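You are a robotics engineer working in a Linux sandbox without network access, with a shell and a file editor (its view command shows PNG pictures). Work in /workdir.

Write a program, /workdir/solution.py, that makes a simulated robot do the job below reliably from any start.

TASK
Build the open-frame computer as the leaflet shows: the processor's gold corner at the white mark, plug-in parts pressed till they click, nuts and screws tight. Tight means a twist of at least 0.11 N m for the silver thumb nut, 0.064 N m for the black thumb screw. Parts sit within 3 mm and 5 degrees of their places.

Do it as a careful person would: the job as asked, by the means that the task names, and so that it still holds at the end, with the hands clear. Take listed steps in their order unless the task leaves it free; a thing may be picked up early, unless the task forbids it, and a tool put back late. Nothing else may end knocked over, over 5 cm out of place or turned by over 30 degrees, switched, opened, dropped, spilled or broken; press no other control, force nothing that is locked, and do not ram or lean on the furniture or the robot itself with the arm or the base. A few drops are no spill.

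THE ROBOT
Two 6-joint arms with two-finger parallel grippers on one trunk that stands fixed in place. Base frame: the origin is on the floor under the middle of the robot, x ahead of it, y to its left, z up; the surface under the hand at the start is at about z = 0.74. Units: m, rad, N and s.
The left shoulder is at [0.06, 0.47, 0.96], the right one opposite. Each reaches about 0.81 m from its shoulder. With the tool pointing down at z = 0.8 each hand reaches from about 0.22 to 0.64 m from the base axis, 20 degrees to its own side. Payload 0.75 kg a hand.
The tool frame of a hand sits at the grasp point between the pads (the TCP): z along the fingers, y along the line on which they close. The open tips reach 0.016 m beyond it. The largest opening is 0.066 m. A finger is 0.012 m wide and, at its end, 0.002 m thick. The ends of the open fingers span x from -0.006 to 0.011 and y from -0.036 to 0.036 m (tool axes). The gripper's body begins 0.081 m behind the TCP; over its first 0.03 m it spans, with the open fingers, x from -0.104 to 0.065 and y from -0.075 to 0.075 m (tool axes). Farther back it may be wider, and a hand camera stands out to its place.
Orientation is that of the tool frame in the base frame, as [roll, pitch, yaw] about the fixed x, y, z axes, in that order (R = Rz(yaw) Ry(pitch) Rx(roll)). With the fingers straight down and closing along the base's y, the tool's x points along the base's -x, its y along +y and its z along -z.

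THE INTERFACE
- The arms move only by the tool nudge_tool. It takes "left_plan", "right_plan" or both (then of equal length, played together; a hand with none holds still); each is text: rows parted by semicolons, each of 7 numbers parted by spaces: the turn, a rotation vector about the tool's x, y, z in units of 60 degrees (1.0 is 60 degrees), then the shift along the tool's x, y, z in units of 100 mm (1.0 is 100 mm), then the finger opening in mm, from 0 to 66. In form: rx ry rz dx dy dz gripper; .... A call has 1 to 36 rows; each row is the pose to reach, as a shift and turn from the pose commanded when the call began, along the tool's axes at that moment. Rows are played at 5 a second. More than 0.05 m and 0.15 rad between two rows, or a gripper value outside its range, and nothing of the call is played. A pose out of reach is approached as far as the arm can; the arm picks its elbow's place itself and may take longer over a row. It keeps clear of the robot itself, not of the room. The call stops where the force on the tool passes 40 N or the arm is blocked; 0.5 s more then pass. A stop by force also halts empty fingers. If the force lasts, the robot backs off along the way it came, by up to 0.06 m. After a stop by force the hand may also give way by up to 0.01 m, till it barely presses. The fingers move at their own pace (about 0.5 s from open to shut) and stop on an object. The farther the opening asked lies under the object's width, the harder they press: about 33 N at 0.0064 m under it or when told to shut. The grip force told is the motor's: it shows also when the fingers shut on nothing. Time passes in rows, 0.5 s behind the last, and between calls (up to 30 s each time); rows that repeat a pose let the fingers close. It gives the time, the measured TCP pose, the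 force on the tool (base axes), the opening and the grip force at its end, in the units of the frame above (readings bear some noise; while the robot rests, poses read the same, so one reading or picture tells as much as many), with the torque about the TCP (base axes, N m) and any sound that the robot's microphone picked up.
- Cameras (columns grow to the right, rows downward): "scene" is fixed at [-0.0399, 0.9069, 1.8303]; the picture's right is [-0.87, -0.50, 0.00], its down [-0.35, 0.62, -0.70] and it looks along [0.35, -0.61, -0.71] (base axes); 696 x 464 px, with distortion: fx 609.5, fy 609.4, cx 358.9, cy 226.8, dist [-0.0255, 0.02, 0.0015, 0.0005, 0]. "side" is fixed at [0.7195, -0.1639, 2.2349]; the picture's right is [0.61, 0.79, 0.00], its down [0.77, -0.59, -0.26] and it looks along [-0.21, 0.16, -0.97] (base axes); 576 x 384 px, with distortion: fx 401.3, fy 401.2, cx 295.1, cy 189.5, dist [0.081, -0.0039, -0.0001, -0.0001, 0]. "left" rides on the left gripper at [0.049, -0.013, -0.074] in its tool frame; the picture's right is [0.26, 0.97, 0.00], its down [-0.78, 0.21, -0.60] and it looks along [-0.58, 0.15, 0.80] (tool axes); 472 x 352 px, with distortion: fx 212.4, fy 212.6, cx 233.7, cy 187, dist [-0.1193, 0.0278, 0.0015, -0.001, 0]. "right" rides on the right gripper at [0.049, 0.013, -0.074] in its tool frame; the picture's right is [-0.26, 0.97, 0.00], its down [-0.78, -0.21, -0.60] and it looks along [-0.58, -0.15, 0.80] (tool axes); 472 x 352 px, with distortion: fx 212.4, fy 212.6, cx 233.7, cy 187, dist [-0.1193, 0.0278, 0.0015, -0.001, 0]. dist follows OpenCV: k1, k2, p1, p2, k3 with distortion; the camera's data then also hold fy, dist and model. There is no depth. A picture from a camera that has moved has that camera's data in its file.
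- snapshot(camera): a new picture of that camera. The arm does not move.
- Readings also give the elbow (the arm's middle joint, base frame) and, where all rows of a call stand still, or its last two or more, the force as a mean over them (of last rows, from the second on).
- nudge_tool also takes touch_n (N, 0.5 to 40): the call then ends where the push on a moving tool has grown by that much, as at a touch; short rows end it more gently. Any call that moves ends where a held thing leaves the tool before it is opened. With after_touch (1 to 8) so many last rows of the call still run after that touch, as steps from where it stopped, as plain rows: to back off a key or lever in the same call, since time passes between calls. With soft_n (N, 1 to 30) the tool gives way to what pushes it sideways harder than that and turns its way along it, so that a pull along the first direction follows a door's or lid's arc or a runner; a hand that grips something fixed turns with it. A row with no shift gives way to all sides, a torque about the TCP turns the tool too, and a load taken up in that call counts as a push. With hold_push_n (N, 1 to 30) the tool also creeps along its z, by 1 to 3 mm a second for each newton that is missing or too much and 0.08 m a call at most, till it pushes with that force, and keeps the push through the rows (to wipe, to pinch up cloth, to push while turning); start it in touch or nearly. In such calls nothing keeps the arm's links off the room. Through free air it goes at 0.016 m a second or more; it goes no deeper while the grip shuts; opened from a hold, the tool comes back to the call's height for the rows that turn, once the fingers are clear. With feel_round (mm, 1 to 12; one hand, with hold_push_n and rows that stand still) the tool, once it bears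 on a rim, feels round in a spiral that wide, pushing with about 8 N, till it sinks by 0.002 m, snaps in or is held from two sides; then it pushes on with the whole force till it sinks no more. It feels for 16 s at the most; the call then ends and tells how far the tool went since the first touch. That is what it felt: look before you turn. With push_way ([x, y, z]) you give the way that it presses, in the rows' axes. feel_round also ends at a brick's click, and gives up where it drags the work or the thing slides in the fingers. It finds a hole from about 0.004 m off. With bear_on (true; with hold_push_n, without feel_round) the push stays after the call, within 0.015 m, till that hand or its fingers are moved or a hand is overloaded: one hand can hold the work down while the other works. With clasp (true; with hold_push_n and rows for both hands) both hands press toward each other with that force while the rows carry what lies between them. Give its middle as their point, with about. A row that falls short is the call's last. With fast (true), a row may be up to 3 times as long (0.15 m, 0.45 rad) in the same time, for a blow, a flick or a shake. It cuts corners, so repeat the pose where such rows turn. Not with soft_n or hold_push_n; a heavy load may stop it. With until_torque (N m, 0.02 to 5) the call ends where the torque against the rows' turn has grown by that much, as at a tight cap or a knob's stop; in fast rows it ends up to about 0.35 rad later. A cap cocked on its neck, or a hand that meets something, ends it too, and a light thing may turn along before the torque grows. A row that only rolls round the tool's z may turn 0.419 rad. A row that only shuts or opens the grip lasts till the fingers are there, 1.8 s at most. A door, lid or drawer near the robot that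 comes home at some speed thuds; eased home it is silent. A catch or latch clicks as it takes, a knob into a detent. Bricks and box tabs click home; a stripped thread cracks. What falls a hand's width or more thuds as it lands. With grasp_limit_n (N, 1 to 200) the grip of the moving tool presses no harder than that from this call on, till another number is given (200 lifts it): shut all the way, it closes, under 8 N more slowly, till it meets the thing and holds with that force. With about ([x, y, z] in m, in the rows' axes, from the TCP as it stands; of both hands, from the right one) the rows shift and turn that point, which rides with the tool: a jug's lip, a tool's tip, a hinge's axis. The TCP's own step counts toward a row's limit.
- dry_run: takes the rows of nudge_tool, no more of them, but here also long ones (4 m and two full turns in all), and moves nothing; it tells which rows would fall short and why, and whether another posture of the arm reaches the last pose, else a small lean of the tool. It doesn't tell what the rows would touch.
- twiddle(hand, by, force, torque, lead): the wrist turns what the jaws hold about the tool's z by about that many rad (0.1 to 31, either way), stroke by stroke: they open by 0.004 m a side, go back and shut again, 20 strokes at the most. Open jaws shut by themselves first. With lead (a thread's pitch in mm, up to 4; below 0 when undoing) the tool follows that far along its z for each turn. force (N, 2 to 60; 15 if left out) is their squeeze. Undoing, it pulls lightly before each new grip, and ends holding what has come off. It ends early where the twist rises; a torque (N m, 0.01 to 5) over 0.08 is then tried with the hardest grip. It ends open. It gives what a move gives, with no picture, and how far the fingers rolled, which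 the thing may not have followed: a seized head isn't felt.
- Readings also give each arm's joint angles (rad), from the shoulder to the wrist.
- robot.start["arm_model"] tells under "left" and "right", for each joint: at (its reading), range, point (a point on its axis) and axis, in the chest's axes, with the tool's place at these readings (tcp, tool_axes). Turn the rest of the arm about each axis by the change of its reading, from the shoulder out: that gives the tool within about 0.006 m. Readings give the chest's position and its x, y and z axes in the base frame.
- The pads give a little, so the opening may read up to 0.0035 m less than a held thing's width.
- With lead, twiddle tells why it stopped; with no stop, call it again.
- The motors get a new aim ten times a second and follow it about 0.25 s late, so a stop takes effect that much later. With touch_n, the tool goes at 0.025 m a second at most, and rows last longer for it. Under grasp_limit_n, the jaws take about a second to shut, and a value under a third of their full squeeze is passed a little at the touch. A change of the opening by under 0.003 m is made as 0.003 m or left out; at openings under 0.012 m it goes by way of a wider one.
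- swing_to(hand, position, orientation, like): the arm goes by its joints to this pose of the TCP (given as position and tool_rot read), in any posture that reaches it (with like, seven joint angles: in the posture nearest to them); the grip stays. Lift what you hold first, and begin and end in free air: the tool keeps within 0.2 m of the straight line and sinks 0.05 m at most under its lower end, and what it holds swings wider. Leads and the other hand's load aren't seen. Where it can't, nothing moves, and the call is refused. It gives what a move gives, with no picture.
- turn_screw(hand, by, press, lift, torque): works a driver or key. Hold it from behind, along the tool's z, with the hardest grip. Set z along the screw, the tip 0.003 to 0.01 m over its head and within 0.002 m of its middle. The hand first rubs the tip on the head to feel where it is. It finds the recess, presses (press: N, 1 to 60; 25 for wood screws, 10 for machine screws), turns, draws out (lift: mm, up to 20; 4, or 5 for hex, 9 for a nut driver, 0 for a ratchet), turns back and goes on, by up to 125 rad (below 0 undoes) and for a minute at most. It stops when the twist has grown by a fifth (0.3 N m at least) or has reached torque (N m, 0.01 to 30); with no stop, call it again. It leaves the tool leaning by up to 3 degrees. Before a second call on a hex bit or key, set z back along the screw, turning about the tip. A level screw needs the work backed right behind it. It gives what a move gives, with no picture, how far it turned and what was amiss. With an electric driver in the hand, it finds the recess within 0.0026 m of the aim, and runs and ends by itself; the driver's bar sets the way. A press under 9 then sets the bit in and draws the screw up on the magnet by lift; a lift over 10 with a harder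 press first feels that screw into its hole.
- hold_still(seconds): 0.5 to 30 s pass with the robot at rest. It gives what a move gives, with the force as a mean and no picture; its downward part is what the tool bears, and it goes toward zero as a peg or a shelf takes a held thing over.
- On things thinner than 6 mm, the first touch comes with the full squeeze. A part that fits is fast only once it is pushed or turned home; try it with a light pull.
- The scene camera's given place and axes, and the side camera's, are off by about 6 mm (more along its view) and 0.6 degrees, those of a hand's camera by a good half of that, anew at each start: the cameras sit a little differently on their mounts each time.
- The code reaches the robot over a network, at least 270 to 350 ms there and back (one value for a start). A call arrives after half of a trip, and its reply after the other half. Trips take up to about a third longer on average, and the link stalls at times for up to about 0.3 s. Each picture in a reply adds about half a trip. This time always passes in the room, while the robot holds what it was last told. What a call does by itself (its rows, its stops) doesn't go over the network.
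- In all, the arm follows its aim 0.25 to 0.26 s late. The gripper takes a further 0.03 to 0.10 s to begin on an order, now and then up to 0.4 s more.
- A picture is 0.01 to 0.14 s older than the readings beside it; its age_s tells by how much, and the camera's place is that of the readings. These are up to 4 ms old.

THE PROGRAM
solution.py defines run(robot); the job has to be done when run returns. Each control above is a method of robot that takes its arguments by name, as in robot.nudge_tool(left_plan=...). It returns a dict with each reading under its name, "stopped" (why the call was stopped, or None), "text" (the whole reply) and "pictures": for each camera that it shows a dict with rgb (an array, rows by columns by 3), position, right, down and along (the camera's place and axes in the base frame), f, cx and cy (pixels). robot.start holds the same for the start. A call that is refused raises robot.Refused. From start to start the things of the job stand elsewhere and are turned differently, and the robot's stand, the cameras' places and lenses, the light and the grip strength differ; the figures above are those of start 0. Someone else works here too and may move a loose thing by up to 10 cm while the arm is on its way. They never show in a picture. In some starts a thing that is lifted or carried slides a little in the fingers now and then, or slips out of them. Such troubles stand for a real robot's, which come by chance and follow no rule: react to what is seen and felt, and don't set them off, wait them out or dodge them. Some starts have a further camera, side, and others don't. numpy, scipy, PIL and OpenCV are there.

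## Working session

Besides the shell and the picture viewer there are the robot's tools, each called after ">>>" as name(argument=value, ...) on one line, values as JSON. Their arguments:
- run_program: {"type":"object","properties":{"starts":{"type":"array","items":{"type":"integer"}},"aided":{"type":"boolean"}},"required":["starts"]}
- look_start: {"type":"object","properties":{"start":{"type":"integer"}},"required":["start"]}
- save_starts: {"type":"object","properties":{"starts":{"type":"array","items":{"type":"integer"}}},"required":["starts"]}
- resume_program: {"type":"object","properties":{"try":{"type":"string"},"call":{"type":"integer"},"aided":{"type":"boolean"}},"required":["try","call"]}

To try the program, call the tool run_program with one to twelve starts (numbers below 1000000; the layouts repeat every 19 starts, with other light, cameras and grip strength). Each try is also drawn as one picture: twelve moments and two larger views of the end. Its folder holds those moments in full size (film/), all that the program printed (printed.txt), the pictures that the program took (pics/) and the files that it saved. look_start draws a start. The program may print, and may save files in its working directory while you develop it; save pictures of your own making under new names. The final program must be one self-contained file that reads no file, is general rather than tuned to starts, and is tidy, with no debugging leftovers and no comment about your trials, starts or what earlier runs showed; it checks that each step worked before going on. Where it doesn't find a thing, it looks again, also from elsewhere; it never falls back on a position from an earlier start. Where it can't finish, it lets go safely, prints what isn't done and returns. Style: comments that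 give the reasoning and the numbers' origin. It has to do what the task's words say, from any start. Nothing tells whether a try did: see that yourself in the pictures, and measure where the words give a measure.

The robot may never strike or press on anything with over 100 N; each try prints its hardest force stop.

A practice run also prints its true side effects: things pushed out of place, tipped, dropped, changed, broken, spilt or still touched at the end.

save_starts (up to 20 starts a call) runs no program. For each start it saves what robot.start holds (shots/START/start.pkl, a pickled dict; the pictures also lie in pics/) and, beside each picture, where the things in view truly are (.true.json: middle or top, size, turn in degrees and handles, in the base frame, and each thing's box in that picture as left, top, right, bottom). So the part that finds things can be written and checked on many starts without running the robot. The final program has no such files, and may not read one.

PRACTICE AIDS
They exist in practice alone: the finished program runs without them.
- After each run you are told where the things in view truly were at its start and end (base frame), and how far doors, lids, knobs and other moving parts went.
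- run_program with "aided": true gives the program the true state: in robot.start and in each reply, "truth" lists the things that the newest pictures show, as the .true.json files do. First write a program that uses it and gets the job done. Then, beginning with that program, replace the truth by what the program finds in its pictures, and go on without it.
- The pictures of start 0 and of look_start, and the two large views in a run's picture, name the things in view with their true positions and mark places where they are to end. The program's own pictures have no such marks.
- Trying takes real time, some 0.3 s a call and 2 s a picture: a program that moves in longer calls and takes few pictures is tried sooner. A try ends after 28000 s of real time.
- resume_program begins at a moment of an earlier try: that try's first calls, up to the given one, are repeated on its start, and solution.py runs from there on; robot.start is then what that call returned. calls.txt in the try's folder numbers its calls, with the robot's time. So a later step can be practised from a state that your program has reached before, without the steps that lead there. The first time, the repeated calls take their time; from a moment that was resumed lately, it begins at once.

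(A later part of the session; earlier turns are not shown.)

```bash
cd /workdir; cat src/i_find.py; cat dev/x7.py
```

```text
# ----------------------------------------------------------------------------------------------
# Finding things.
# ----------------------------------------------------------------------------------------------

# Where each part stands in its holder, if it is there.
HOLDERS = {
    'processor': ('left tray', at(-115.4, 55.5, 14.4)), 'heat shield': ('left tray', at(-55, 55, 6)),
    'memory 1': ('left tray', at(-50, -40, 6)), 'memory 2': ('left tray', at(-50, -88, 6)),
    'disk': ('left tray', at(100, -75, 6)), 'socket frame': ('right tray', at(-50, 45, 14)),
    'sound card': ('right tray', at(20.1, -8.2, 7)), 'fan': ('left tray', at(10, 50, 6)),
    'cooler': ('left tray', at(114.5, 50, 6)), 'graphics card': ('right tray', at(90.6, 23.9, 7))}


@functools.cache
def as_sought(name, gone):
    """A tray is plain grey and may be half covered, so it is sought together with the parts that stand in it."""
    if not name.endswith('tray'):
        return PARTS[name]
    solids = PARTS[name].shape.solids
    for other, (holder, T) in list(HOLDERS.items())[:7]:
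        if holder == name and other not in gone:
            solids = solids + placed(PARTS[other.rstrip(' 12')].shape.solids, T[:3, 3] / MM)
    return Part(Shape(solids))


class MAP:
    """A grid over the bench, for maps of heights above the table."""
    LOW, STEP, SHAPE = np.array([0.1, -0.7]), 3 * MM, (300, 467)

    @classmethod
    def cells(cls, points):
        cells = np.clip(np.rint((points[..., :2] - cls.LOW) / cls.STEP), 0, np.subtract(cls.SHAPE, 1)).astype(np.int32)
        return cells[..., 0], cells[..., 1]


def region_round(place, reach):
    """A rectangle round a place, as far as it is on the table and within reach."""
    return np.clip(np.array([place[:2] - reach, place[:2] + reach]), (0.17, -0.6), (0.82, 0.6))


def within(region, place):
    return bool(((place[:2] > region[0]) & (place[:2] < region[1])).all())


def pushed(mm):
    """The doubt about something that may have slid on the table by about so much."""
    return spread(np.array([mm, mm, 0]), np.array([0, 0, mm / 4]))


Guess = collections.namedtuple('Guess', 'merit T belief colour')


class Finder(Mover):
    GOOD = 0.38  # the merit of a right guess is 0.4 to 0.75, that of a wrong one mostly under 0.35

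    def evidence(self, views):
        return [Evidence(self.refresh(view)) for view in views]

    def heights(self, skip=None):
        """The height of the known things over each cell of the map."""
        heights = np.zeros(MAP.SHAPE, np.float32)
        solids = [apply(thing.T, corners) for thing in self.things.values() if thing.found and thing is not skip
                  for corners in thing.part.shape.corners]
        for corners in sorted(solids, key=lambda corners: corners[:, 2].max()):
            cv2.fillConvexPoly(heights, cv2.convexHull(np.column_stack(MAP.cells(corners)[::-1])), corners[:, 2].max() - TABLE)
        return heights

    def map_clutter(self, views):
        """Marks where the pictures show something else than the table or a tray, such as a cable."""
        xy = MAP.LOW + np.moveaxis(np.indices(MAP.SHAPE), 0, -1) * MAP.STEP
        points, odd, seen = np.insert(xy, 2, TABLE, axis=2), 0, 0.1
        for e in self.evidence(views):
            pixels, depth = e.view.project(points)
            sight = e.view.inside(pixels) & (depth > 0.05) & (depth < e.view.lookup(e.depth, pixels) + 15 * MM)
            odd, seen = odd + sight * (e.view.lookup(e.known - e.anything, pixels) < -2), seen + sight
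        self.clutter = (cv2.blur(odd / seen, (3, 3)) > 0.4).astype(np.float32)

    def oddness(self, thing):
        """From 0 to 2: how far a loose thing is from lying as it can, and how deep it is in something else."""
        tilt = np.arccos(np.clip((thing.part.rests @ (thing.T @ thing.part.likes)[:, 2, :3].T).max(), -1, 1))
        points = apply(thing.T, thing.part.cloud)
        gaps = [points[:, 2] - TABLE, *(t.part.shape.gap(apply(inv(t.T), points))
                                        for t in self.things.values() if t.found and t is not thing)]
        return np.clip(tilt / (25 * DEG) - 0.3, 0, 1) + np.clip(abs(np.min(gaps)) / (6 * MM) - 0.5, 0, 1)

    def weigh(self, thing, evidence, T, cov, J=None, lying=True):
        """Tries a pose in the views that show most of it. Its merit is mainly the share of edges that fit."""
        before, shape = self.belief.saved(), thing.part.shape
        self.put(thing, T, cov, J)
        seen = np.array([e.score(shape, T[None])[1][0] for e in evidence])
        fits = [self.track(thing, evidence[k].view, 0.1) for k in np.argsort(-seen)[:3] if seen[k] >= min(0.15 * seen.max(), 600)]
        gain, pixels = np.sum([e.score(shape, (e.T @ inv(self.refresh(e.view).T) @ thing.T)[None]) for e in evidence], 0)[:, 0]
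        edges = sum(fit.quality * fit.weight for fit in fits) / (sum(fit.weight for fit in fits) + 10)
        merit = edges + 0.06 * gain / (pixels + 30) - (0.1 * self.oddness(thing) if thing.part.loose and lying else 0)
        guess = Guess(merit, thing.T, self.belief.saved(), gain / (pixels + 30))
        self.belief.restore(before)
        thing.found = False
        return guess

    def guesses(self, thing, evidence, places, count=6):
        """Poses near these places, the best first."""
        part = thing.part
        if part.loose:
            yaws, cov = np.arange(0, 360, 15), spread(0.1 * part.shape.radius / MM + 1.5, 9)
        else:  # These stand flat on the table and roughly face the robot.
            yaws, cov = np.arange(-45, 46, 15), spread(np.array([20, 20, 0.3]), np.array([0.1, 0.1, 5]))
        # A part that has dropped may lie on the board, whose slots and sockets are up to 26 mm high.
        levels = np.clip(cv2.medianBlur(self.heights(), 5)[MAP.cells(places)] - 6 * MM, 0, 20 * MM) * part.loose
        found = sorted((search(part, evidence, place, count, yaws, level) for place, level in zip(places, levels)),
                       key=lambda poses: -poses[0][0])
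        found = [[(score, T) for score, T in poses if part.loose or T[0, 0] > 0.6] for poses in found]
        poses = [T for rank, poses in enumerate(found) for _, T in poses[:max(1, count - 3 * rank)]]
        return sorted((self.weigh(thing, evidence, T, cov) for T in poses), key=lambda guess: -guess.merit)

    def adopt(self, thing, guess, least):
        if guess.merit > least:
            self.belief.restore(guess.belief)
            thing.found = True
        return thing.found

    def in_holder(self, thing):
        holder, local = HOLDERS[thing.name]
        holder = self.things[holder]
        return holder.T @ local, spread(1.2, 1.5), lever(holder.T[:3, :3] @ local[:3, 3]) @ holder.J

    def track_fixed(self, thing, view):
        """The frame and the trays only stand on the table. One that is in plain view but does not fit has been pushed along."""
        fit = self.track(thing, view, 0.3)
        if fit.quality < 0.3 and fit.weight > 80:
            before = self.belief.saved()
            self.belief.loosen(thing.estimate, pushed(12))
            again = self.track(thing, view, 0.42)
            self.note('refit', thing.name, fit.quality, fit.weight, again.quality, change(fit.T, again.T)[:3] / MM)
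            if again.quality <= 0.42:
                self.belief.restore(before)
                thing.misfits += fit.quality < 0.15
        elif fit.quality > 0.3:
            thing.misfits = 0

    def glance(self, arm, *things):
        """A picture from where the hand is. The fixed things in it tell where that is; then the named things are fitted."""
        view = self.view(arm)
        for name in ('frame', 'left tray', 'right tray'):
            if self.things[name].found:
                self.track_fixed(self.things[name], view)
        view.fits = [self.track(thing, view) for thing in things]
        return view

    def look(self, target, distance, elevations=(75, 60, 45), points=None, earlier=(), arms=None, skip=None):
        """Looks at a place with the hand that is better placed, and from another side than in the earlier views."""
        def price(cameras):
            ways = -cameras[:, :3, 2]
            return sum(2.5 * np.exp((ways @ -view.T[:3, 2] - 1) / 0.12) for view in earlier)

        arms = arms or sorted(self.arms, key=lambda arm: norm(arm.shoulder - target))
        for arm, farther in itertools.product(arms, (0, 0.04, 0.1)):
            if not arm.held:
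                with contextlib.suppress(Trouble):
                    self.clear_for(arm, target)
                    self.go(arm, self.viewpoint(arm, target, distance + farther, elevations, points, price, skip), arm.OPEN)
                    return self.glance(arm)
        raise Trouble('no place to look from')

    def seek(self, thing, region, views=()):
        """Finds a loose thing: from afar, then from near by and from other sides until one pose clearly wins."""
        thing.found, views, part = False, list(views), thing.part
        distance = np.clip(0.115 + 1.5 * part.shape.radius, 0, 0.27)
        low, high = np.array(region)
        spots = (low + (high - low) * share for share in itertools.cycle([(0.5, 0.5), (0.3, 0.8), (0.7, 0.2), (0.3, 0.2), (0.7, 0.8)]))
        for attempt in range(11):
            guesses, near = [], []
            if views:
                evidence = self.evidence(views[-4:])
                guesses = self.guesses(thing, evidence, seeds(part.shape, evidence, region, 3 if part.shape.radius > 0.03 else 5))
            if guesses:
                best = guesses[0]
                middle = apply(best.T, part.shape.centre)
                near = [view for view in views if hasattr(view, 'aim') and norm(view.aim - middle) < 0.02 + part.shape.radius / 2]
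                rival = max((g.merit for g in guesses if apart(part, g.T, best.T) > 0.45), default=0)
                self.note('seek', thing.name, attempt, best.merit, rival, len(near), middle, best.T[2, :3])
                if near and best.merit - rival > (0.12, 0.06, 0)[min(len(near), 3) - 1] and self.adopt(thing, best, self.GOOD - 0.02 * len(near)):
                    return
            if guesses and best.merit > 0.2 and len(near) < 3:
                # While the hand goes there, the guess stands in as an obstacle.
                self.put(thing, best.T, spread(5, 5))
                points = apply(best.T, part.cloud[::7])
                views.append(self.look(middle, distance, points=points[points[:, 2] > middle[2]], earlier=near, skip=thing))
                views[-1].aim, thing.found = middle, False
            else:
                views.append(self.look(np.r_[next(spots), TABLE], 0.27, (80, 65), earlier=views[-2:]))
        raise Trouble(f'the {thing.kind} was not found')

    def find_fixed(self, name, region, views, least):
        thing = self.things[name]
        for attempt in range(4):
            evidence = self.evidence(views[-4:])
            thing.part = as_sought(name, tuple(other for other in HOLDERS if self.things[other].found))
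            guesses = self.guesses(thing, evidence, seeds(thing.part.shape, evidence, region, 2), 5)
            thing.part = PARTS[name]
            if guesses and self.adopt(thing, guesses[0], least):
                return
            views.append(self.look(np.r_[np.mean(region, 0), TABLE], 0.36, (70, 55), earlier=views[-2:]))
        raise Trouble(f'the {name} was not found')

    def check_trays(self):
        """A tray that the pictures no longer show in its place is sought anew. What stood in it has gone along."""
        for tray in (self.things[name] for name in ('left tray', 'right tray') if self.things[name].misfits >= 2):
            view = self.look(tray.centre, 0.33, (80, 70))
            if tray.misfits:
                inside = [thing for name, thing in self.things.items() if HOLDERS.get(name, [None])[0] == tray.name
                          and thing.found and norm(change(thing.T, self.in_holder(thing)[0])[:3]) < 15 * MM]
                for thing in (tray, *inside):
                    thing.found = False
                before = tray.T
                with contextlib.suppress(Trouble):
                    self.find_fixed(tray.name, region_round(tray.centre, 0.13), [view], 0.42)
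                self.note('TRAY', tray.found, change(before, tray.T) / np.repeat([MM, DEG], 3))
                tray.found, tray.misfits = True, 0
                for thing in inside:
                    self.put(thing, *self.in_holder(thing))
class X7(Builder):
    def report(B, word, step):
        super().report(word, step)
        if word in ('let go', 'DONE'): tell(B, step.name.rstrip(' 12').replace('heat ', ''))
    def drag(B, thing, leg):
        tell(B, thing.kind); super().drag(thing, leg); B.glance(leg.arm); tell(B, thing.kind)
SKIP = json.load(open('/workdir/dev/skip.json'))
def run(robot):
    B = make(X7, robot); t0 = time.time(); failed = []
    try:
        if not B.label: B.survey(); B.mark('surveyed')
    except Exception as e:
        B.note('FAILED survey', traceback.format_exc()[-700:]); return
    B.note('not found', [k for k, t in B.things.items() if not t.found])
    names = [s.name for s in STEPS]
    for step in STEPS[names.index(B.label) + 1 if B.label in names else 0:]:
        if str(START) in SKIP and not any(w in step.name for w in SKIP[str(START)].split()): continue
        if step.base in failed: continue
        B.note('STEP', step.name); t1 = B.tap.t; B.tap.cap = t1 + SKIP.get('cap', 700)
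        try: B.install(step)
        except Exception as e:
            B.note('FAILED', step.name, repr(e)[:150] if isinstance(e, Trouble) else traceback.format_exc()[-900:]); failed.append(step.name)
            try:
                if not isinstance(e, Trouble): B.recover(B.things[step.name])
                B.finish()
            except Exception as e: B.note('FAILED finish', traceback.format_exc()[-900:]); break
            if len(failed) > 2: break
        B.tap.cap = 1e9; B.mark(step.name); B.note('TOOK', step.name, B.tap.t - t1, 'real', time.time() - t0, 'cpu', time.process_time())
    B.note('END', failed, B.link.catches); B.finish(); print('failed:', failed)
```

```bash
cd /workdir; cat src/i_small.py; cat dev/wrap.py; cat dev/dry.py; cat dev/pl.py
```

```text
# ----------------------------------------------------------------------------------------------
# Nuts and screws are too small and too plain for a search by colour. They are spotted as marks on
# the bare table or tray, and then every way that they can lie is tried in close pictures.
# ----------------------------------------------------------------------------------------------

def blurred(image, sigma):
    return cv2.GaussianBlur(image.astype(np.float32), (0, 0), sigma)


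def square(half):
    return np.stack(np.meshgrid(*[np.arange(-half, half + 1.0)] * 2), -1)


def lies(kind, step):
    """Turns of a nut or screw, about step degrees apart. A nut may also lean on an edge, or rest on its cone."""
    tilts = (0, 16, 47, 90, 180) if kind == 'nut' else (0, 90, 180)
    return np.array([rz(yaw) @ ry(tilt) for tilt in tilts
                     for yaw in np.linspace(0, 360, max(1, int(360 * np.sin(tilt * DEG) / step)), endpoint=False)])


class Match:
    """How well a nut or screw fits one picture, for each of some turns and each shift of up to 11 pixels round a place."""
    SHIFT, HALF = 11, 28

    def __init__(self, kind, evidence, place, turns):
        view, part = evidence.view, PARTS[kind]
        pixel, depth = view.project(place)
        self.view, self.pixel, self.scale = view, pixel, view.f / depth * MM
        shiny, dark = self.signs(kind, evidence, square(self.HALF + self.SHIFT) + pixel.round())
        shifts = square(self.SHIFT).reshape(-1, 2) / self.scale * MM @ view.T[:3, :2].T
        patch = square(self.HALF) + pixel.round()
        rays = view.rays(patch)
        # The camera's own place is only good to about 1.5 mm.
        slack = -0.03 * ((square(4) / self.scale / 1.5) ** 2).sum(-1)
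        self.scores = []
        for R in turns:
            view.scene[kind] = part.shape, pose(R, place - R @ part.centre)
            far, _, material, normal = view.cast(patch, {kind: view.scene[kind]})
            area = (far < view.lookup(evidence.depth, patch) + 12 * MM) / self.scale ** 2
            # Metal only stands out where it mirrors what is overhead, not where it mirrors the ground.
            sky = 0.5 + 0.5 * (rays - 2 * (rays * normal).sum(-1, keepdims=True) * normal)[..., 2] / np.linalg.norm(rays, axis=-1)
            score = sum(cv2.matchTemplate(np.float32(sign), np.float32(weight * (material == MATERIAL[name])), cv2.TM_CCORR)
                        for sign, weight, name in ((shiny, area * sky, 'metal'), (dark, area, 'black')))
            edges = Edges(view, kind, view.scene[kind][1], 0.7)
            if edges.count >= 8:
                edges.weight = np.maximum(edges.weight, 0.7)
                score += edges.score(np.c_[shifts, 0 * shifts]).reshape(score.shape) / (edges.weight.sum() + 5)
            # As a nut, anything scores some 0.25 more. With that taken off, the two kinds can be compared.
            self.scores.append(grey_dilation(score - 0.25 * (kind == 'nut'), structure=slack, mode='nearest'))
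        del view.scene[kind]

    def signs(self, kind, evidence, pixels):
        """What a square mm of metal, and one of black, adds to the score at these pixels (weights set on close pictures).

        The ends of a nut are told by the spot of its hole, those of a screw by the bright streak of its stem.
        """
        light, metal, black = (self.view.lookup(plane, pixels) for plane in (
            self.view.image[..., 0], evidence.gain(MATERIAL['metal']), evidence.gain(MATERIAL['black'])))
        if kind == 'nut':  # Unlike a thin shadow, a hole is darker than what lies on both sides of it along any line.
            grid = square(int(4 * self.scale))
            lines = (np.abs(grid @ rz(np.arange(0, 180, 30))[:, :2, 0].T) < 0.6) & ((grid ** 2).sum(-1) < len(grid) ** 2 / 4)[..., None]
            dark, bright = (np.min([cv2.morphologyEx(light, hat, np.uint8(line)) for line in lines.T], 0)
                            for hat in (cv2.MORPH_BLACKHAT, cv2.MORPH_TOPHAT))
            # It is the brighter of the two where the face round it mirrors something dark.
            return 1e-3 * metal, 0.07 * (np.minimum(np.maximum(dark, 0.6 * bright), 0.7) - 0.12)
        disc = cv2.getStructuringElement(cv2.MORPH_ELLIPSE, (int(6.5 * self.scale) | 1,) * 2)
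        return 2e-3 * metal + 0.017 * np.minimum(cv2.morphologyEx(light, cv2.MORPH_TOPHAT, disc), 0.8), 4e-4 * black

    def at(self, turn_index, places):
        cells = np.float32(self.view.project(places)[0] - self.pixel + self.SHIFT)
        return cv2.remap(self.scores[turn_index], cells[None], None, cv2.INTER_LINEAR)[0]


Spot = collections.namedtuple('Spot', 'score kind T place')


class Surveyor(Finder):
    # In close pictures a nut scores 0.25 or more and a bare place 0.16 at most; a screw 0.39 or more and a shadow up to 0.29.
    SMALL_GOOD = {'nut': 0.21, 'screw': 0.33}

    def ground(self):
        """The map of heights, without pins and the like."""
        return cv2.medianBlur(self.heights(), 5)

    def marks(self, kind, evidence, region, count):
        """Places where the ground differs from the ground round it: darker for a screw, brighter or in hue for a nut."""
        step = 1.5 * MM
        xy = np.stack(np.meshgrid(*(np.arange(a, b, step) for a, b in zip(*region))), -1)
        height, heat, sights = self.ground()[MAP.cells(xy)], 0, 0.5
        for e in evidence:
            pixels, depth = e.view.project(np.dstack([xy, TABLE + height]))
            image = cv2.remap(e.image, np.float32(pixels), None, cv2.INTER_LINEAR)
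            sight = e.view.inside(pixels) & (depth > 0.04) & (depth < e.view.lookup(e.depth, pixels) + 5 * MM)
            odd, plain = np.zeros(height.shape), np.zeros(height.shape)
            for level in (0, 6, 17.5):  # the table, a tray, and the screws' block or the board
                flat = weight = cv2.erode(np.uint8(sight & (np.abs(height / MM - level) < 2)), np.ones((3, 3)))
                for _ in range(2):
                    off = image - blurred(image * weight[..., None], 10) / (blurred(weight, 10)[..., None] + 1e-6)
                    weight = flat * np.exp(-(off ** 2).sum(-1) / 0.1)
                sign = (np.maximum(off[..., 0], 0) + 1.5 * np.linalg.norm(off[..., 1:], axis=-1) - 0.08 if kind == 'nut'
                        else -off[..., 0] - 0.15)
                odd, plain = odd + flat * np.clip(sign, 0, 0.45), plain + flat
            spot = blurred(odd, 3.3) / np.maximum(blurred(plain, 3.3), 0.5) - 0.8 * blurred(odd, 10) / np.maximum(blurred(plain, 10), 0.3)
            # The part's middle is some 7 mm up, so it shows against the ground behind it.
            behind = np.float32((xy + (xy - e.T[:2, 3]) * 7 * MM / (e.T[2, 3] - TABLE) - xy[0, 0]) / step)
            seen = cv2.remap(np.minimum(2 * blurred(plain, 3.3), 1), behind, None, cv2.INTER_LINEAR)
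            heat, sights = heat + cv2.remap(spot, behind, None, cv2.INTER_LINEAR) * seen, sights + seen
        heat = np.float32(heat / sights)
        peaks = (heat >= cv2.dilate(heat, np.ones((11, 11)))) & (heat > 0.01)
        return np.dstack([xy, TABLE + height + 7 * MM])[peaks][np.argsort(-heat[peaks])[:count]]

    def ranking(self, kind, matches, place, turns):
        """For each turn the best score and pose within 7 mm of a place, resting on the ground; the best first."""
        part, xy, ground = PARTS[kind], square(10).reshape(-1, 2) * 0.7 * MM + place[:2], self.ground()
        levels = np.concatenate([spread_by(ground, np.ones((3, 3)))[MAP.cells(xy)] for spread_by in (cv2.erode, cv2.dilate)])
        points = part.shape.points - part.centre
        thick, ranked = np.linalg.norm(points[:, :2], axis=1) > 3 * MM, []
        for k, R in enumerate(turns):
            # A screw's stem may reach down into a hole.
            places = np.c_[np.r_[xy, xy], TABLE + np.maximum(levels - (points[thick] @ R[2]).min(), -(points @ R[2]).min())]
            scores = np.mean([match.at(k, places) for match in matches], 0) - 0.04 * (R[2, 2] < -0.9)
            ranked.append(Spot(scores.max(), kind, pose(R, places[scores.argmax()] - R @ part.centre), places[scores.argmax()]))
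        return sorted(ranked, key=lambda spot: -spot.score)

    def best_lie(self, kind, evidence, place, step):
        turns = lies(kind, step)
        return self.ranking(kind, [Match(kind, e, place, turns) for e in evidence], place, turns)[0]

    def loose_small(self):
        return [thing for thing in self.things.values() if thing.kind in ('nut', 'screw') and not (thing.base or thing.arm)]

    @staticmethod
    def leniency(thing):
        """A part that was sought in vain may lie in a shadow. If less is asked, at worst the fingers shut on nothing."""
        return min(0.025 * thing.misfits, 0.08)

    def inspect(self, thing, place):
        """Looks closely at a place, from above and then from the sides, until one way of lying clearly wins."""
        for each in self.loose_small():
            each.found &= each is not thing and norm(each.centre - place) > 14 * MM
        turns, evidence, matches = lies(thing.kind, 12), [], []
        for margin in (np.inf, 0.2, 0.12, 0.06, 0):
            views = [e.view for e in evidence]
            evidence += self.evidence([self.look(place, 0.125, (60, 45, 75) if views else (85, 75, 60), place[None], views)])
            matches.append(Match(thing.kind, evidence[-1], place, turns))
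            best, *others = self.ranking(thing.kind, matches, place, turns)
            place, rival = best.place, next(spot for spot in others if spot.T[:3, 2] @ best.T[:3, 2] < 0.8)
            self.note('inspect', thing.name, best.score, rival.score, place * 1e3, best.T[:3, 2])
            if best.score < self.SMALL_GOOD[thing.kind] - 0.1 / len(evidence) - self.leniency(thing):
                return False
            if best.score - rival.score >= margin:
                break
        other = self.best_lie('screw' if thing.kind == 'nut' else 'nut', evidence[:3], place, 20)
        self.note('as other', other.score)
        if other.score > best.score:
            return False
        about = lever(best.T[:3, 3] - place)
        doubt = about @ spread(np.array([2, 2, 1]), np.array([3, 3, 6])) @ about.T
        return self.adopt(thing, self.weigh(thing, evidence, best.T, doubt, lying=False), -np.inf)

    def sweep(self, region):
        """Views from 0.19 m that cover a region between them."""
        counts = np.ceil((region[1] - region[0]) / (0.18, 0.13)).astype(int)
        views = []
        for cell in np.ndindex(*counts):
            with contextlib.suppress(Trouble):
                place = np.r_[region[0] + (region[1] - region[0]) * (cell + np.array(0.5)) / counts, TABLE + 6 * MM]
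                views.append(self.look(place, 0.19, (80, 65), earlier=views[-1:]))
        return views

    def spot_small(self, region):
        """The likely places of the loose nuts and screws in a region. They are put there roughly, to keep the fingers off them."""
        views, loose, spots = self.sweep(region), self.loose_small(), []
        self.check_trays()
        for thing in loose:
            thing.found &= not within(region, thing.centre)
        evidence = self.evidence(views)
        for kind in sorted({thing.kind for thing in loose}):
            for place in self.marks(kind, evidence, region, 8 if kind == 'nut' else 5):
                sights = [e for e in evidence if e.at(place[None], np.zeros(1, int))[2][0]]
                if sights:
                    spots.append(self.best_lie(kind, sorted(sights, key=lambda e: norm(e.T[:3, 3] - place))[:2], place, 45))
        spots = [spot for spot in sorted(spots, key=lambda spot: -spot.score)
                 if all(other.score < spot.score + 0.15 or norm(other.place - spot.place) > 14 * MM for other in spots)]
        self.note('marks', *[f'{spot.kind[0]}{spot.score:.2f}@{spot.place[0]*1e3:.0f},{spot.place[1]*1e3:.0f}' for spot in spots[:9]])
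        for spot, thing in itertools.product(spots, loose):
            vacant = all(norm(each.centre - spot.place) > 14 * MM for each in loose if each.found)
            if thing.kind == spot.kind and spot.score > self.SMALL_GOOD[spot.kind] and vacant and not thing.found:
                self.put(thing, spot.T, spread(3, 10))
        return spots

    def seek_small(self, thing, region, rejected):
        spots = [spot for spot in self.spot_small(region) if spot.kind == thing.kind and spot.score > 0.02
                 and all(norm(spot.place - place) > 10 * MM for place in rejected)]
        for spot in spots[:4]:
            if self.inspect(thing, spot.place):
                return
            rejected.append(spot.place)
        thing.found, thing.misfits = False, thing.misfits + 1
        raise Trouble(f'the {thing.kind} was not found')

    def home_region(self, thing):
        """Round the holder that a part belongs to, as far as it may have tumbled."""
        holder, local = HOLDERS.get(thing.name, ('right tray', at(-135, 0, 0)))
        return region_round((self.things[holder].T @ local)[:3, 3], (0.2, 0.2) if thing.name in HOLDERS else (0.085, 0.19))

    def find(self, thing):
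        """Seeks a thing round where it last was, then where it belongs, then farther and farther afield."""
        last, home, rejected = thing.centre, self.home_region(thing), []
        regions = [home, region_round(np.mean(home, 0), (0.22, 0.3))]
        if last[2] > TABLE:
            regions.insert(int(thing.part.round and within(home, last)), region_round(last, (0.13, 0.13)))
            regions.append(region_round(last, (0.25, 0.3)))
        for region in regions:
            with contextlib.suppress(Trouble):
                return self.seek_small(thing, region, rejected) if thing.part.round else self.seek(thing, region)
        raise Trouble(f'the {thing.kind} was not found')

    def find_gold(self, thing):
        """The processor's outline is the same after a quarter turn. Only the yellow of one corner tells how it lies."""
        turns, corner = pose(rz(np.arange(4) * 90)), np.array([(-18, 18, 2), (-18, 15, 2), (-15, 18, 2), (-16, 16, 2)]) * MM
        views, yellow = [], 0
        for _ in range(3):
            views.append(self.look(thing.centre, 0.125, (85, 75, 60), apply(thing.T @ turns, corner[0] + Z * 4 * MM), views, skip=thing))
            self.track(thing, views[-1])
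            yellow += views[-1].lookup(views[-1].image[..., 2], views[-1].project(apply(thing.T @ turns, corner))[0]).mean(1)
            self.note('gold', yellow)
            if np.diff(np.sort(yellow))[-1] > 0.5:  # Gold reads 1.3 or more, the board 0.5 at most.
                break
        thing.estimate.value = thing.estimate.value @ turns[np.argmax(yellow)]

    def confirm(self, thing, view):
        """Makes sure that a view shows a thing where it is believed to be."""
        if thing.part.round:
            thing.found = False
            match = Match(thing.kind, self.evidence([view])[0], thing.centre, [thing.T[:3, :3]])
            quality = match.at(0, thing.centre + np.insert(square(3).reshape(-1, 2), 2, 0, axis=1) * MM).max()
            thing.found = quality > 0.12 - self.leniency(thing)
            if thing.found:
                self.track(thing, view)
        else:
            quality = self.track(thing, view, 0.25).quality
            thing.found = quality > 0.25
        self.note('confirm', thing.name, quality)
        if not thing.found:
            raise Trouble(f'the {thing.kind} is not where it was')

    def survey(self):
        """Looks over the bench from above the tallest thing, and finds everything on it."""
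        views = {arm: [self.view(arm, self.link.start['pictures'][arm.side])] for arm in self.arms}
        for arm in self.arms:
            self.track_fingers(views[arm][0])
            views[arm].append(self.look(np.array([0.41, 0.06 * arm.sign, TABLE]), 0.36, (70, 60), arms=[arm]))
            self.track_fingers(views[arm][1])
            if arm.side == 'left':
                self.find_fixed('frame', ((0.25, -0.25), (0.6, 0.25)), views[arm], 0.5)
            middle = self.things['frame'].centre[:2]
            for shift, distance, elevations in (((0, 0.31), 0.36, (80, 70)), ((0.17, 0.33), 0.34, (65, 55))):
                views[arm].append(self.look(np.r_[middle + shift * np.array([1, arm.sign]), TABLE], distance, elevations, arms=[arm]))
            beside = middle + [0, 0.31 * arm.sign]
            self.find_fixed(arm.side + ' tray', (beside - 0.15, beside + 0.15), views[arm], 0.42)
            evidence = self.evidence(views[arm][1:])
            for name, (holder, _) in HOLDERS.items():
                if holder == arm.side + ' tray':
                    self.adopt(self.things[name], self.weigh(self.things[name], evidence, *self.in_holder(self.things[name])), 0.22)
        left, right = self.arms
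        for name, region, arm, least in (('leaflet', ((0.6, -0.5), (0.9, 0.1)), right, 0.8), ('cloth', ((0.6, -0.1), (0.95, 0.5)), left, 0.2)):
            with contextlib.suppress(Trouble):
                self.find_fixed(name, region, views[arm][:], least)
        for thing in sorted(self.things.values(), key=lambda thing: -thing.part.shape.radius):
            if thing.name in HOLDERS and not thing.found:
                with contextlib.suppress(Trouble):
                    self.seek(thing, self.home_region(thing), views[self.arms[HOLDERS[thing.name][0] == 'right tray']])
        self.map_clutter(views[left][1:] + views[right][1:])
        self.floor = TABLE
        self.spot_small(self.home_region(self.things['nut 1']))


# ---- development wrapper ----
import pickle, os, time, traceback, glob, json
START = int(os.getcwd().split('start')[-1].split('_')[0]) if 'start' in os.getcwd() else -1
def fmt(w):
    if isinstance(w, (float, np.floating)): return '%.3g' % w
    if isinstance(w, (list, tuple, np.ndarray)): return '[' + ' '.join(fmt(x) if not isinstance(x, (float, np.floating)) else '%g' % round(float(x), 3 if np.abs(np.array(w, float)).max() < 1 else 1) for x in w) + ']'
    return str(w)
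class Tap:
    def __init__(s, robot):
        s.robot, s.start, s.n, s.t = robot, robot.start, 0, robot.start['t']
        s.log = open('log.txt', 'w'); s.calls = open('calls.pkl', 'wb'); s.Refused = getattr(robot, 'Refused', Exception); s.truth = {}
    cap = 1e9
    def __getattr__(s, name):
        def call(**kw):
            if s.t > getattr(s, 'cap', 1e9): s.cap = 1e9; raise TimeoutError('step cap')
            r = getattr(s.robot, name)(**kw); s.n += 1; s.t = r.get('t') or s.t; s.last = r
            for t in r.get('truth') or []:
                if isinstance(t, dict): s.truth.setdefault(t['name'], []).append((s.t, t))
            extra = [l for l in r.get('text', '').split('\n') if l and not l.startswith(('t:', 'left', 'right', 'chest', 'stops so far'))]
            if name != 'snapshot' and (extra or r.get('stopped')): s.say('  *', name, r.get('stopped'), ' / '.join(extra)[:400])
            pickle.dump((s.n, name, kw, {k: v for k, v in r.items() if k != 'pictures'}), s.calls); s.calls.flush()
            return r
        return call
    def say(s, *w): s.log.write('%d %.0f ' % (s.n, s.t) + ' '.join(fmt(x) for x in w) + '\n'); s.log.flush()
def snapshot_state(B):
    return dict(catches=list(B.link.catches), slips=B.link.slips, belief=B.belief.saved(), floor=B.floor, clutter=np.packbits(B.clutter > 0) if hasattr(B, 'clutter') else None, things={k: (t.found, t.arm and t.arm.side, {'_base': t.base and t.base.name} | {a: b for a, b in vars(t).items() if a not in ('estimate', 'arm', 'found', 'part', 'base')}) for k, t in B.things.items()},
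                arms=[{a: b for a, b in vars(arm).items() if isinstance(b, (np.ndarray, float, int))} for arm in B.arms])
def restore_state(B, st):
    B.belief.restore(st['belief']); B.floor = st['floor']; B.link.catches = list(st.get('catches', [])); B.link.slips = st.get('slips', 0)
    if st.get('clutter') is not None: B.clutter = np.unpackbits(st['clutter'])[:np.prod(MAP.SHAPE)].reshape(MAP.SHAPE).astype(np.float32)
    for arm, d in zip(B.arms, st['arms']): vars(arm).update(d); arm.held = None
    for k, (f, side, d) in st['things'].items():
        t = B.things[k]; vars(t).update(d); t.found = f; t.arm = side and B.arms[side == 'right']
        t.base = B.things.get(d.get('_base')); vars(t).pop('_base', None)
        if t.arm: t.arm.held = t
def make(cls, robot):
    tap = Tap(robot); resumed = robot.start['t'] > 0; os.makedirs('/workdir/states', exist_ok=True)
    if resumed: tap.start = pickle.load(open(f'/workdir/shots/{START % 19}/start.pkl', 'rb'))
    class Dev(cls):
        def note(s, *w): tap.say(*w)
        def view(s, arm, picture=None):
            picture = picture or s.link.call('snapshot', camera=arm.side)['pictures'][arm.side]
            pickle.dump(dict(n=tap.n, side=arm.side, pic=picture, state=snapshot_state(s)), views); views.flush()
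            return super().view(arm, picture)
        def mark(s, label):
            s.fingers_to(s.arms[0], s.arms[0].opening, 1)
            pickle.dump((label, snapshot_state(s)), open(f'/workdir/states/{START}_{tap.t:.1f}.pkl', 'wb')); tap.say('MARK', label)
    views = open('views.pkl', 'wb'); B = Dev(tap); B.label = None; B.tap = tap
    if resumed:
        f = min(glob.glob(f'/workdir/states/{START}_*.pkl'), key=lambda f: abs(float(f.split('_')[-1][:-4]) - robot.start['t']))
        B.label, st = pickle.load(open(f, 'rb')); restore_state(B, st); tap.say('resumed', f, B.label)
        for arm in B.arms: arm.reply = robot.start
    return B
def small_truth(B, kind):
    ts = [t for f in glob.glob(f'/workdir/shots/{START % 19}/pics/*.true.json') for t in json.load(open(f))['things'] if 'thumb ' + kind in t['name']]
    ts = list({tuple(t['centre']): t for t in ts}.values())
    new = [(tt, t) for k, v in B.tap.truth.items() if 'thumb ' + kind in k for tt, t in v]
    if new:
        last = max(tt for tt, t in new); now = [t for tt, t in new if tt == last]
        if len(now) == 2: ts = now
        else:
            B.known = getattr(B, 'known', {}); old = B.known.get(kind, ts)
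            k = int(np.argmin([norm(np.array(o['centre']) - now[0]['centre']) for o in old])); ts = [now[0], old[1 - k]]
        B.known = {**getattr(B, 'known', {}), kind: ts}
    return sorted((t for t in ts if abs(t['centre'][1] - B.things['frame'].T[1, 3]) > .13 and t['centre'][2] < .78), key=lambda t: (t['tilt'], t['centre'][1]))
def tell(B, word):
    for k, v in B.tap.truth.items():
        if word in k:
            for tt, t in v[-2:]:
                if tt == v[-1][0]: B.note('   truth', k, tt, t['centre'], t['yaw'], t['tilt'], t['foot_top_z'])
def self_shift(B):
    t = [v for k, v in B.tap.truth.items() if k == 'card holder'][0][-1][1]
    return np.r_[B.things['right tray'].T[:2, 3] - t['centre'][:2], 0]
"""dry.py layouts [steps]: the whole job on an ideal robot without pictures"""
from logs import *
import os, types, traceback
from mock import Mock
P=pickle.load(open('/workdir/dev/poses.pkl','rb'))
class Ideal(Mock):
    def __init__(s,n): super().__init__(n); s.o['stopped']=None; s.o['text']=''; s.B=None
    def nudge_tool(s,**kw):
        o=dict(super().nudge_tool(**kw))
        for a in s.B.arms:
            q=a.ik(s.cmd[a.side]); T=a.fk(q+a.sag(q)); o[a.side+'_position']=T[:3,3]; o[a.side+'_tool_rot']=S.Rotation.from_matrix(T[:3,:3]).as_euler('xyz')
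            o[a.side+'_width']=max(o[a.side+'_width'], s.B.holding.get(a.side,0)); o[a.side+'_contact_force']=o[a.side+'_wrist_torque']=np.zeros(3)
        if getattr(s,'tw',0):
            for a in s.B.arms:
                if a.side+'_plan' in kw: o[a.side+'_width']=max(s.tw,o[a.side+'_width'])
            if 'until_torque' in kw:
                s.n+=1
                if s.n>6:
                    o['stopped']='torque'
        return o
    def twiddle(s,**kw):
        o=s.nudge_tool(); o['text']='twist'; return o
class Dry(S.Builder):
    verbose=False
    def __init__(s,n):
        r=Ideal(n); super().__init__(r); r.B=s; s.holding={}; s.floor=S.TABLE; s.clutter=np.zeros(S.MAP.SHAPE,np.float32); s.r=r
        for a in s.arms: r.cmd[a.side]=a.command
        T=truth(n)
        for k,t in s.things.items():
            p=P[n].get(k,T.get(k))
            if p is not None and t.kind=='screw' and os.environ.get('FLIP') and abs(p[2,2])<.5: p=S.turned(p,S.Z*np.pi,S.apply(p,t.part.shape.centre))
            if p is not None: s.put(t,p,S.spread(1,1))
    def note(s,*w):
        if s.verbose or w[0] in('LEG','TROUBLE','twist','drag'): print('  ',round(s.r.o['t']),*[np.round(x,2) if isinstance(x,(float,np.ndarray)) else x for x in w])
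    def glance(s,arm,*things):
        s.r.pics+=1; return types.SimpleNamespace(fits=[types.SimpleNamespace(quality=.5,weight=50) for t in things],T=arm.hand@arm.mount.value)
    def confirm(s,*a): pass
    def find_gold(s,*a): pass
    def fix(s,a): a.hover=lambda: a.play([a.ik(a.command)-(a.sag(a.q) if a.reply['stopped'] else 0)])
    def push(s,arm,hand,forces,point,wobble=1.2,aside=0): super().push(arm,hand,np.zeros(len(forces)),point,wobble)
    def pick(s,thing,leg): s.w=leg.grip.width; super().pick(thing,leg)
    def fingers_to(s,arm,opening,rows=2):
        s.holding[arm.side]=s.w-.001 if rows==4 else 0; super().fingers_to(arm,opening,rows)
    def find_swing(s,thing,grip,angles,arms): thing.estimate.value=S.inv(grip)
    def inspect(s,thing,place): thing.found=True; return True
    def check_trays(s): pass
    def find_again(s,step): s.things[step.name].found=True
    def tighten(s,step): s.r.tw=s.things[step.name].part.grips[0].width-.001; s.r.n=0; super().tighten(step); s.r.tw=0
    def feel_in(s,step,wanted): s.slide(s.things[step.name].arm,wanted(step.inside-1))
    def press(s,arm,hand,point,most,clicks): s.link.catches.append(1)
if __name__=='__main__':
    for n in map(int,sys.argv[1].split(',')):
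        B=Dry(n); print('== layout',n); B.verbose=len(sys.argv)>3
        for st in S.STEPS:
            if len(sys.argv)>2 and sys.argv[2]!='all' and not any(k in st.name for k in sys.argv[2].split(',')):
                B.put_on(B.things[st.name],B.things[st.base],st.seat,S.spread(1,1)); continue
            t=time.time()
            try: B.install(st)
            except S.Trouble as e:
                print('  TROUBLE',st.name,e)
                for a in B.arms:
                    if a.held: B.detach(a); B.holding[a.side]=0
                B.put_on(B.things[st.name],B.things[st.base],st.seat,S.spread(1,1))
            print('  cpu %.1f'%(time.time()-t),st.name)
        print('sim',round(B.r.o['t']),'calls',B.r.calls,'pics',B.r.pics)
"""pl.py layout:name ... : plan statistics"""
from dry import *
import collections
np.set_printoptions(suppress=True,precision=2,linewidth=200)
for a in sys.argv[1:]:
    n,name=a.split(':'); name=name.replace('_',' '); B=Dry(int(n))
    for st in S.STEPS:
        if st.name==name: break
        B.put_on(B.things[st.name],B.things[st.base],st.seat,S.spread(1,1))
    th=B.things[name]; cnt=collections.Counter(); g0=B.grip_room; c0=B.chain; d0=B.drags
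    def gr(arm,hand,width,obs,margins,own=None):
        r=g0(arm,hand,width,obs,margins,own); near=S.norm(S.apply(hand,S.TIP)-th.centre)<.012+th.part.shape.radius
        cnt[('take' if own else 'give','near' if near else 'far','ok' if r[0]>0 else 'no')]+=1; return r
    def ch(*a):
        t=time.time(); cnt.clear(); l=c0(*a); print('  chain',[len(x) for x in a[1:]],'%.1f'%l.cost,l.grip and l.grip.drags,dict(cnt),'%.0fs'%(time.time()-t)); return l
    B.grip_room=gr; B.chain=ch
    print('==',a); lift=S.Z*st.inside*S.MM*bool(st.twist or st.name=='fan')
    try: leg=B.plan(th,S.moved(B.things[st.base].T@B.seats(st),lift))
    except S.Trouble as e: print(e)
```

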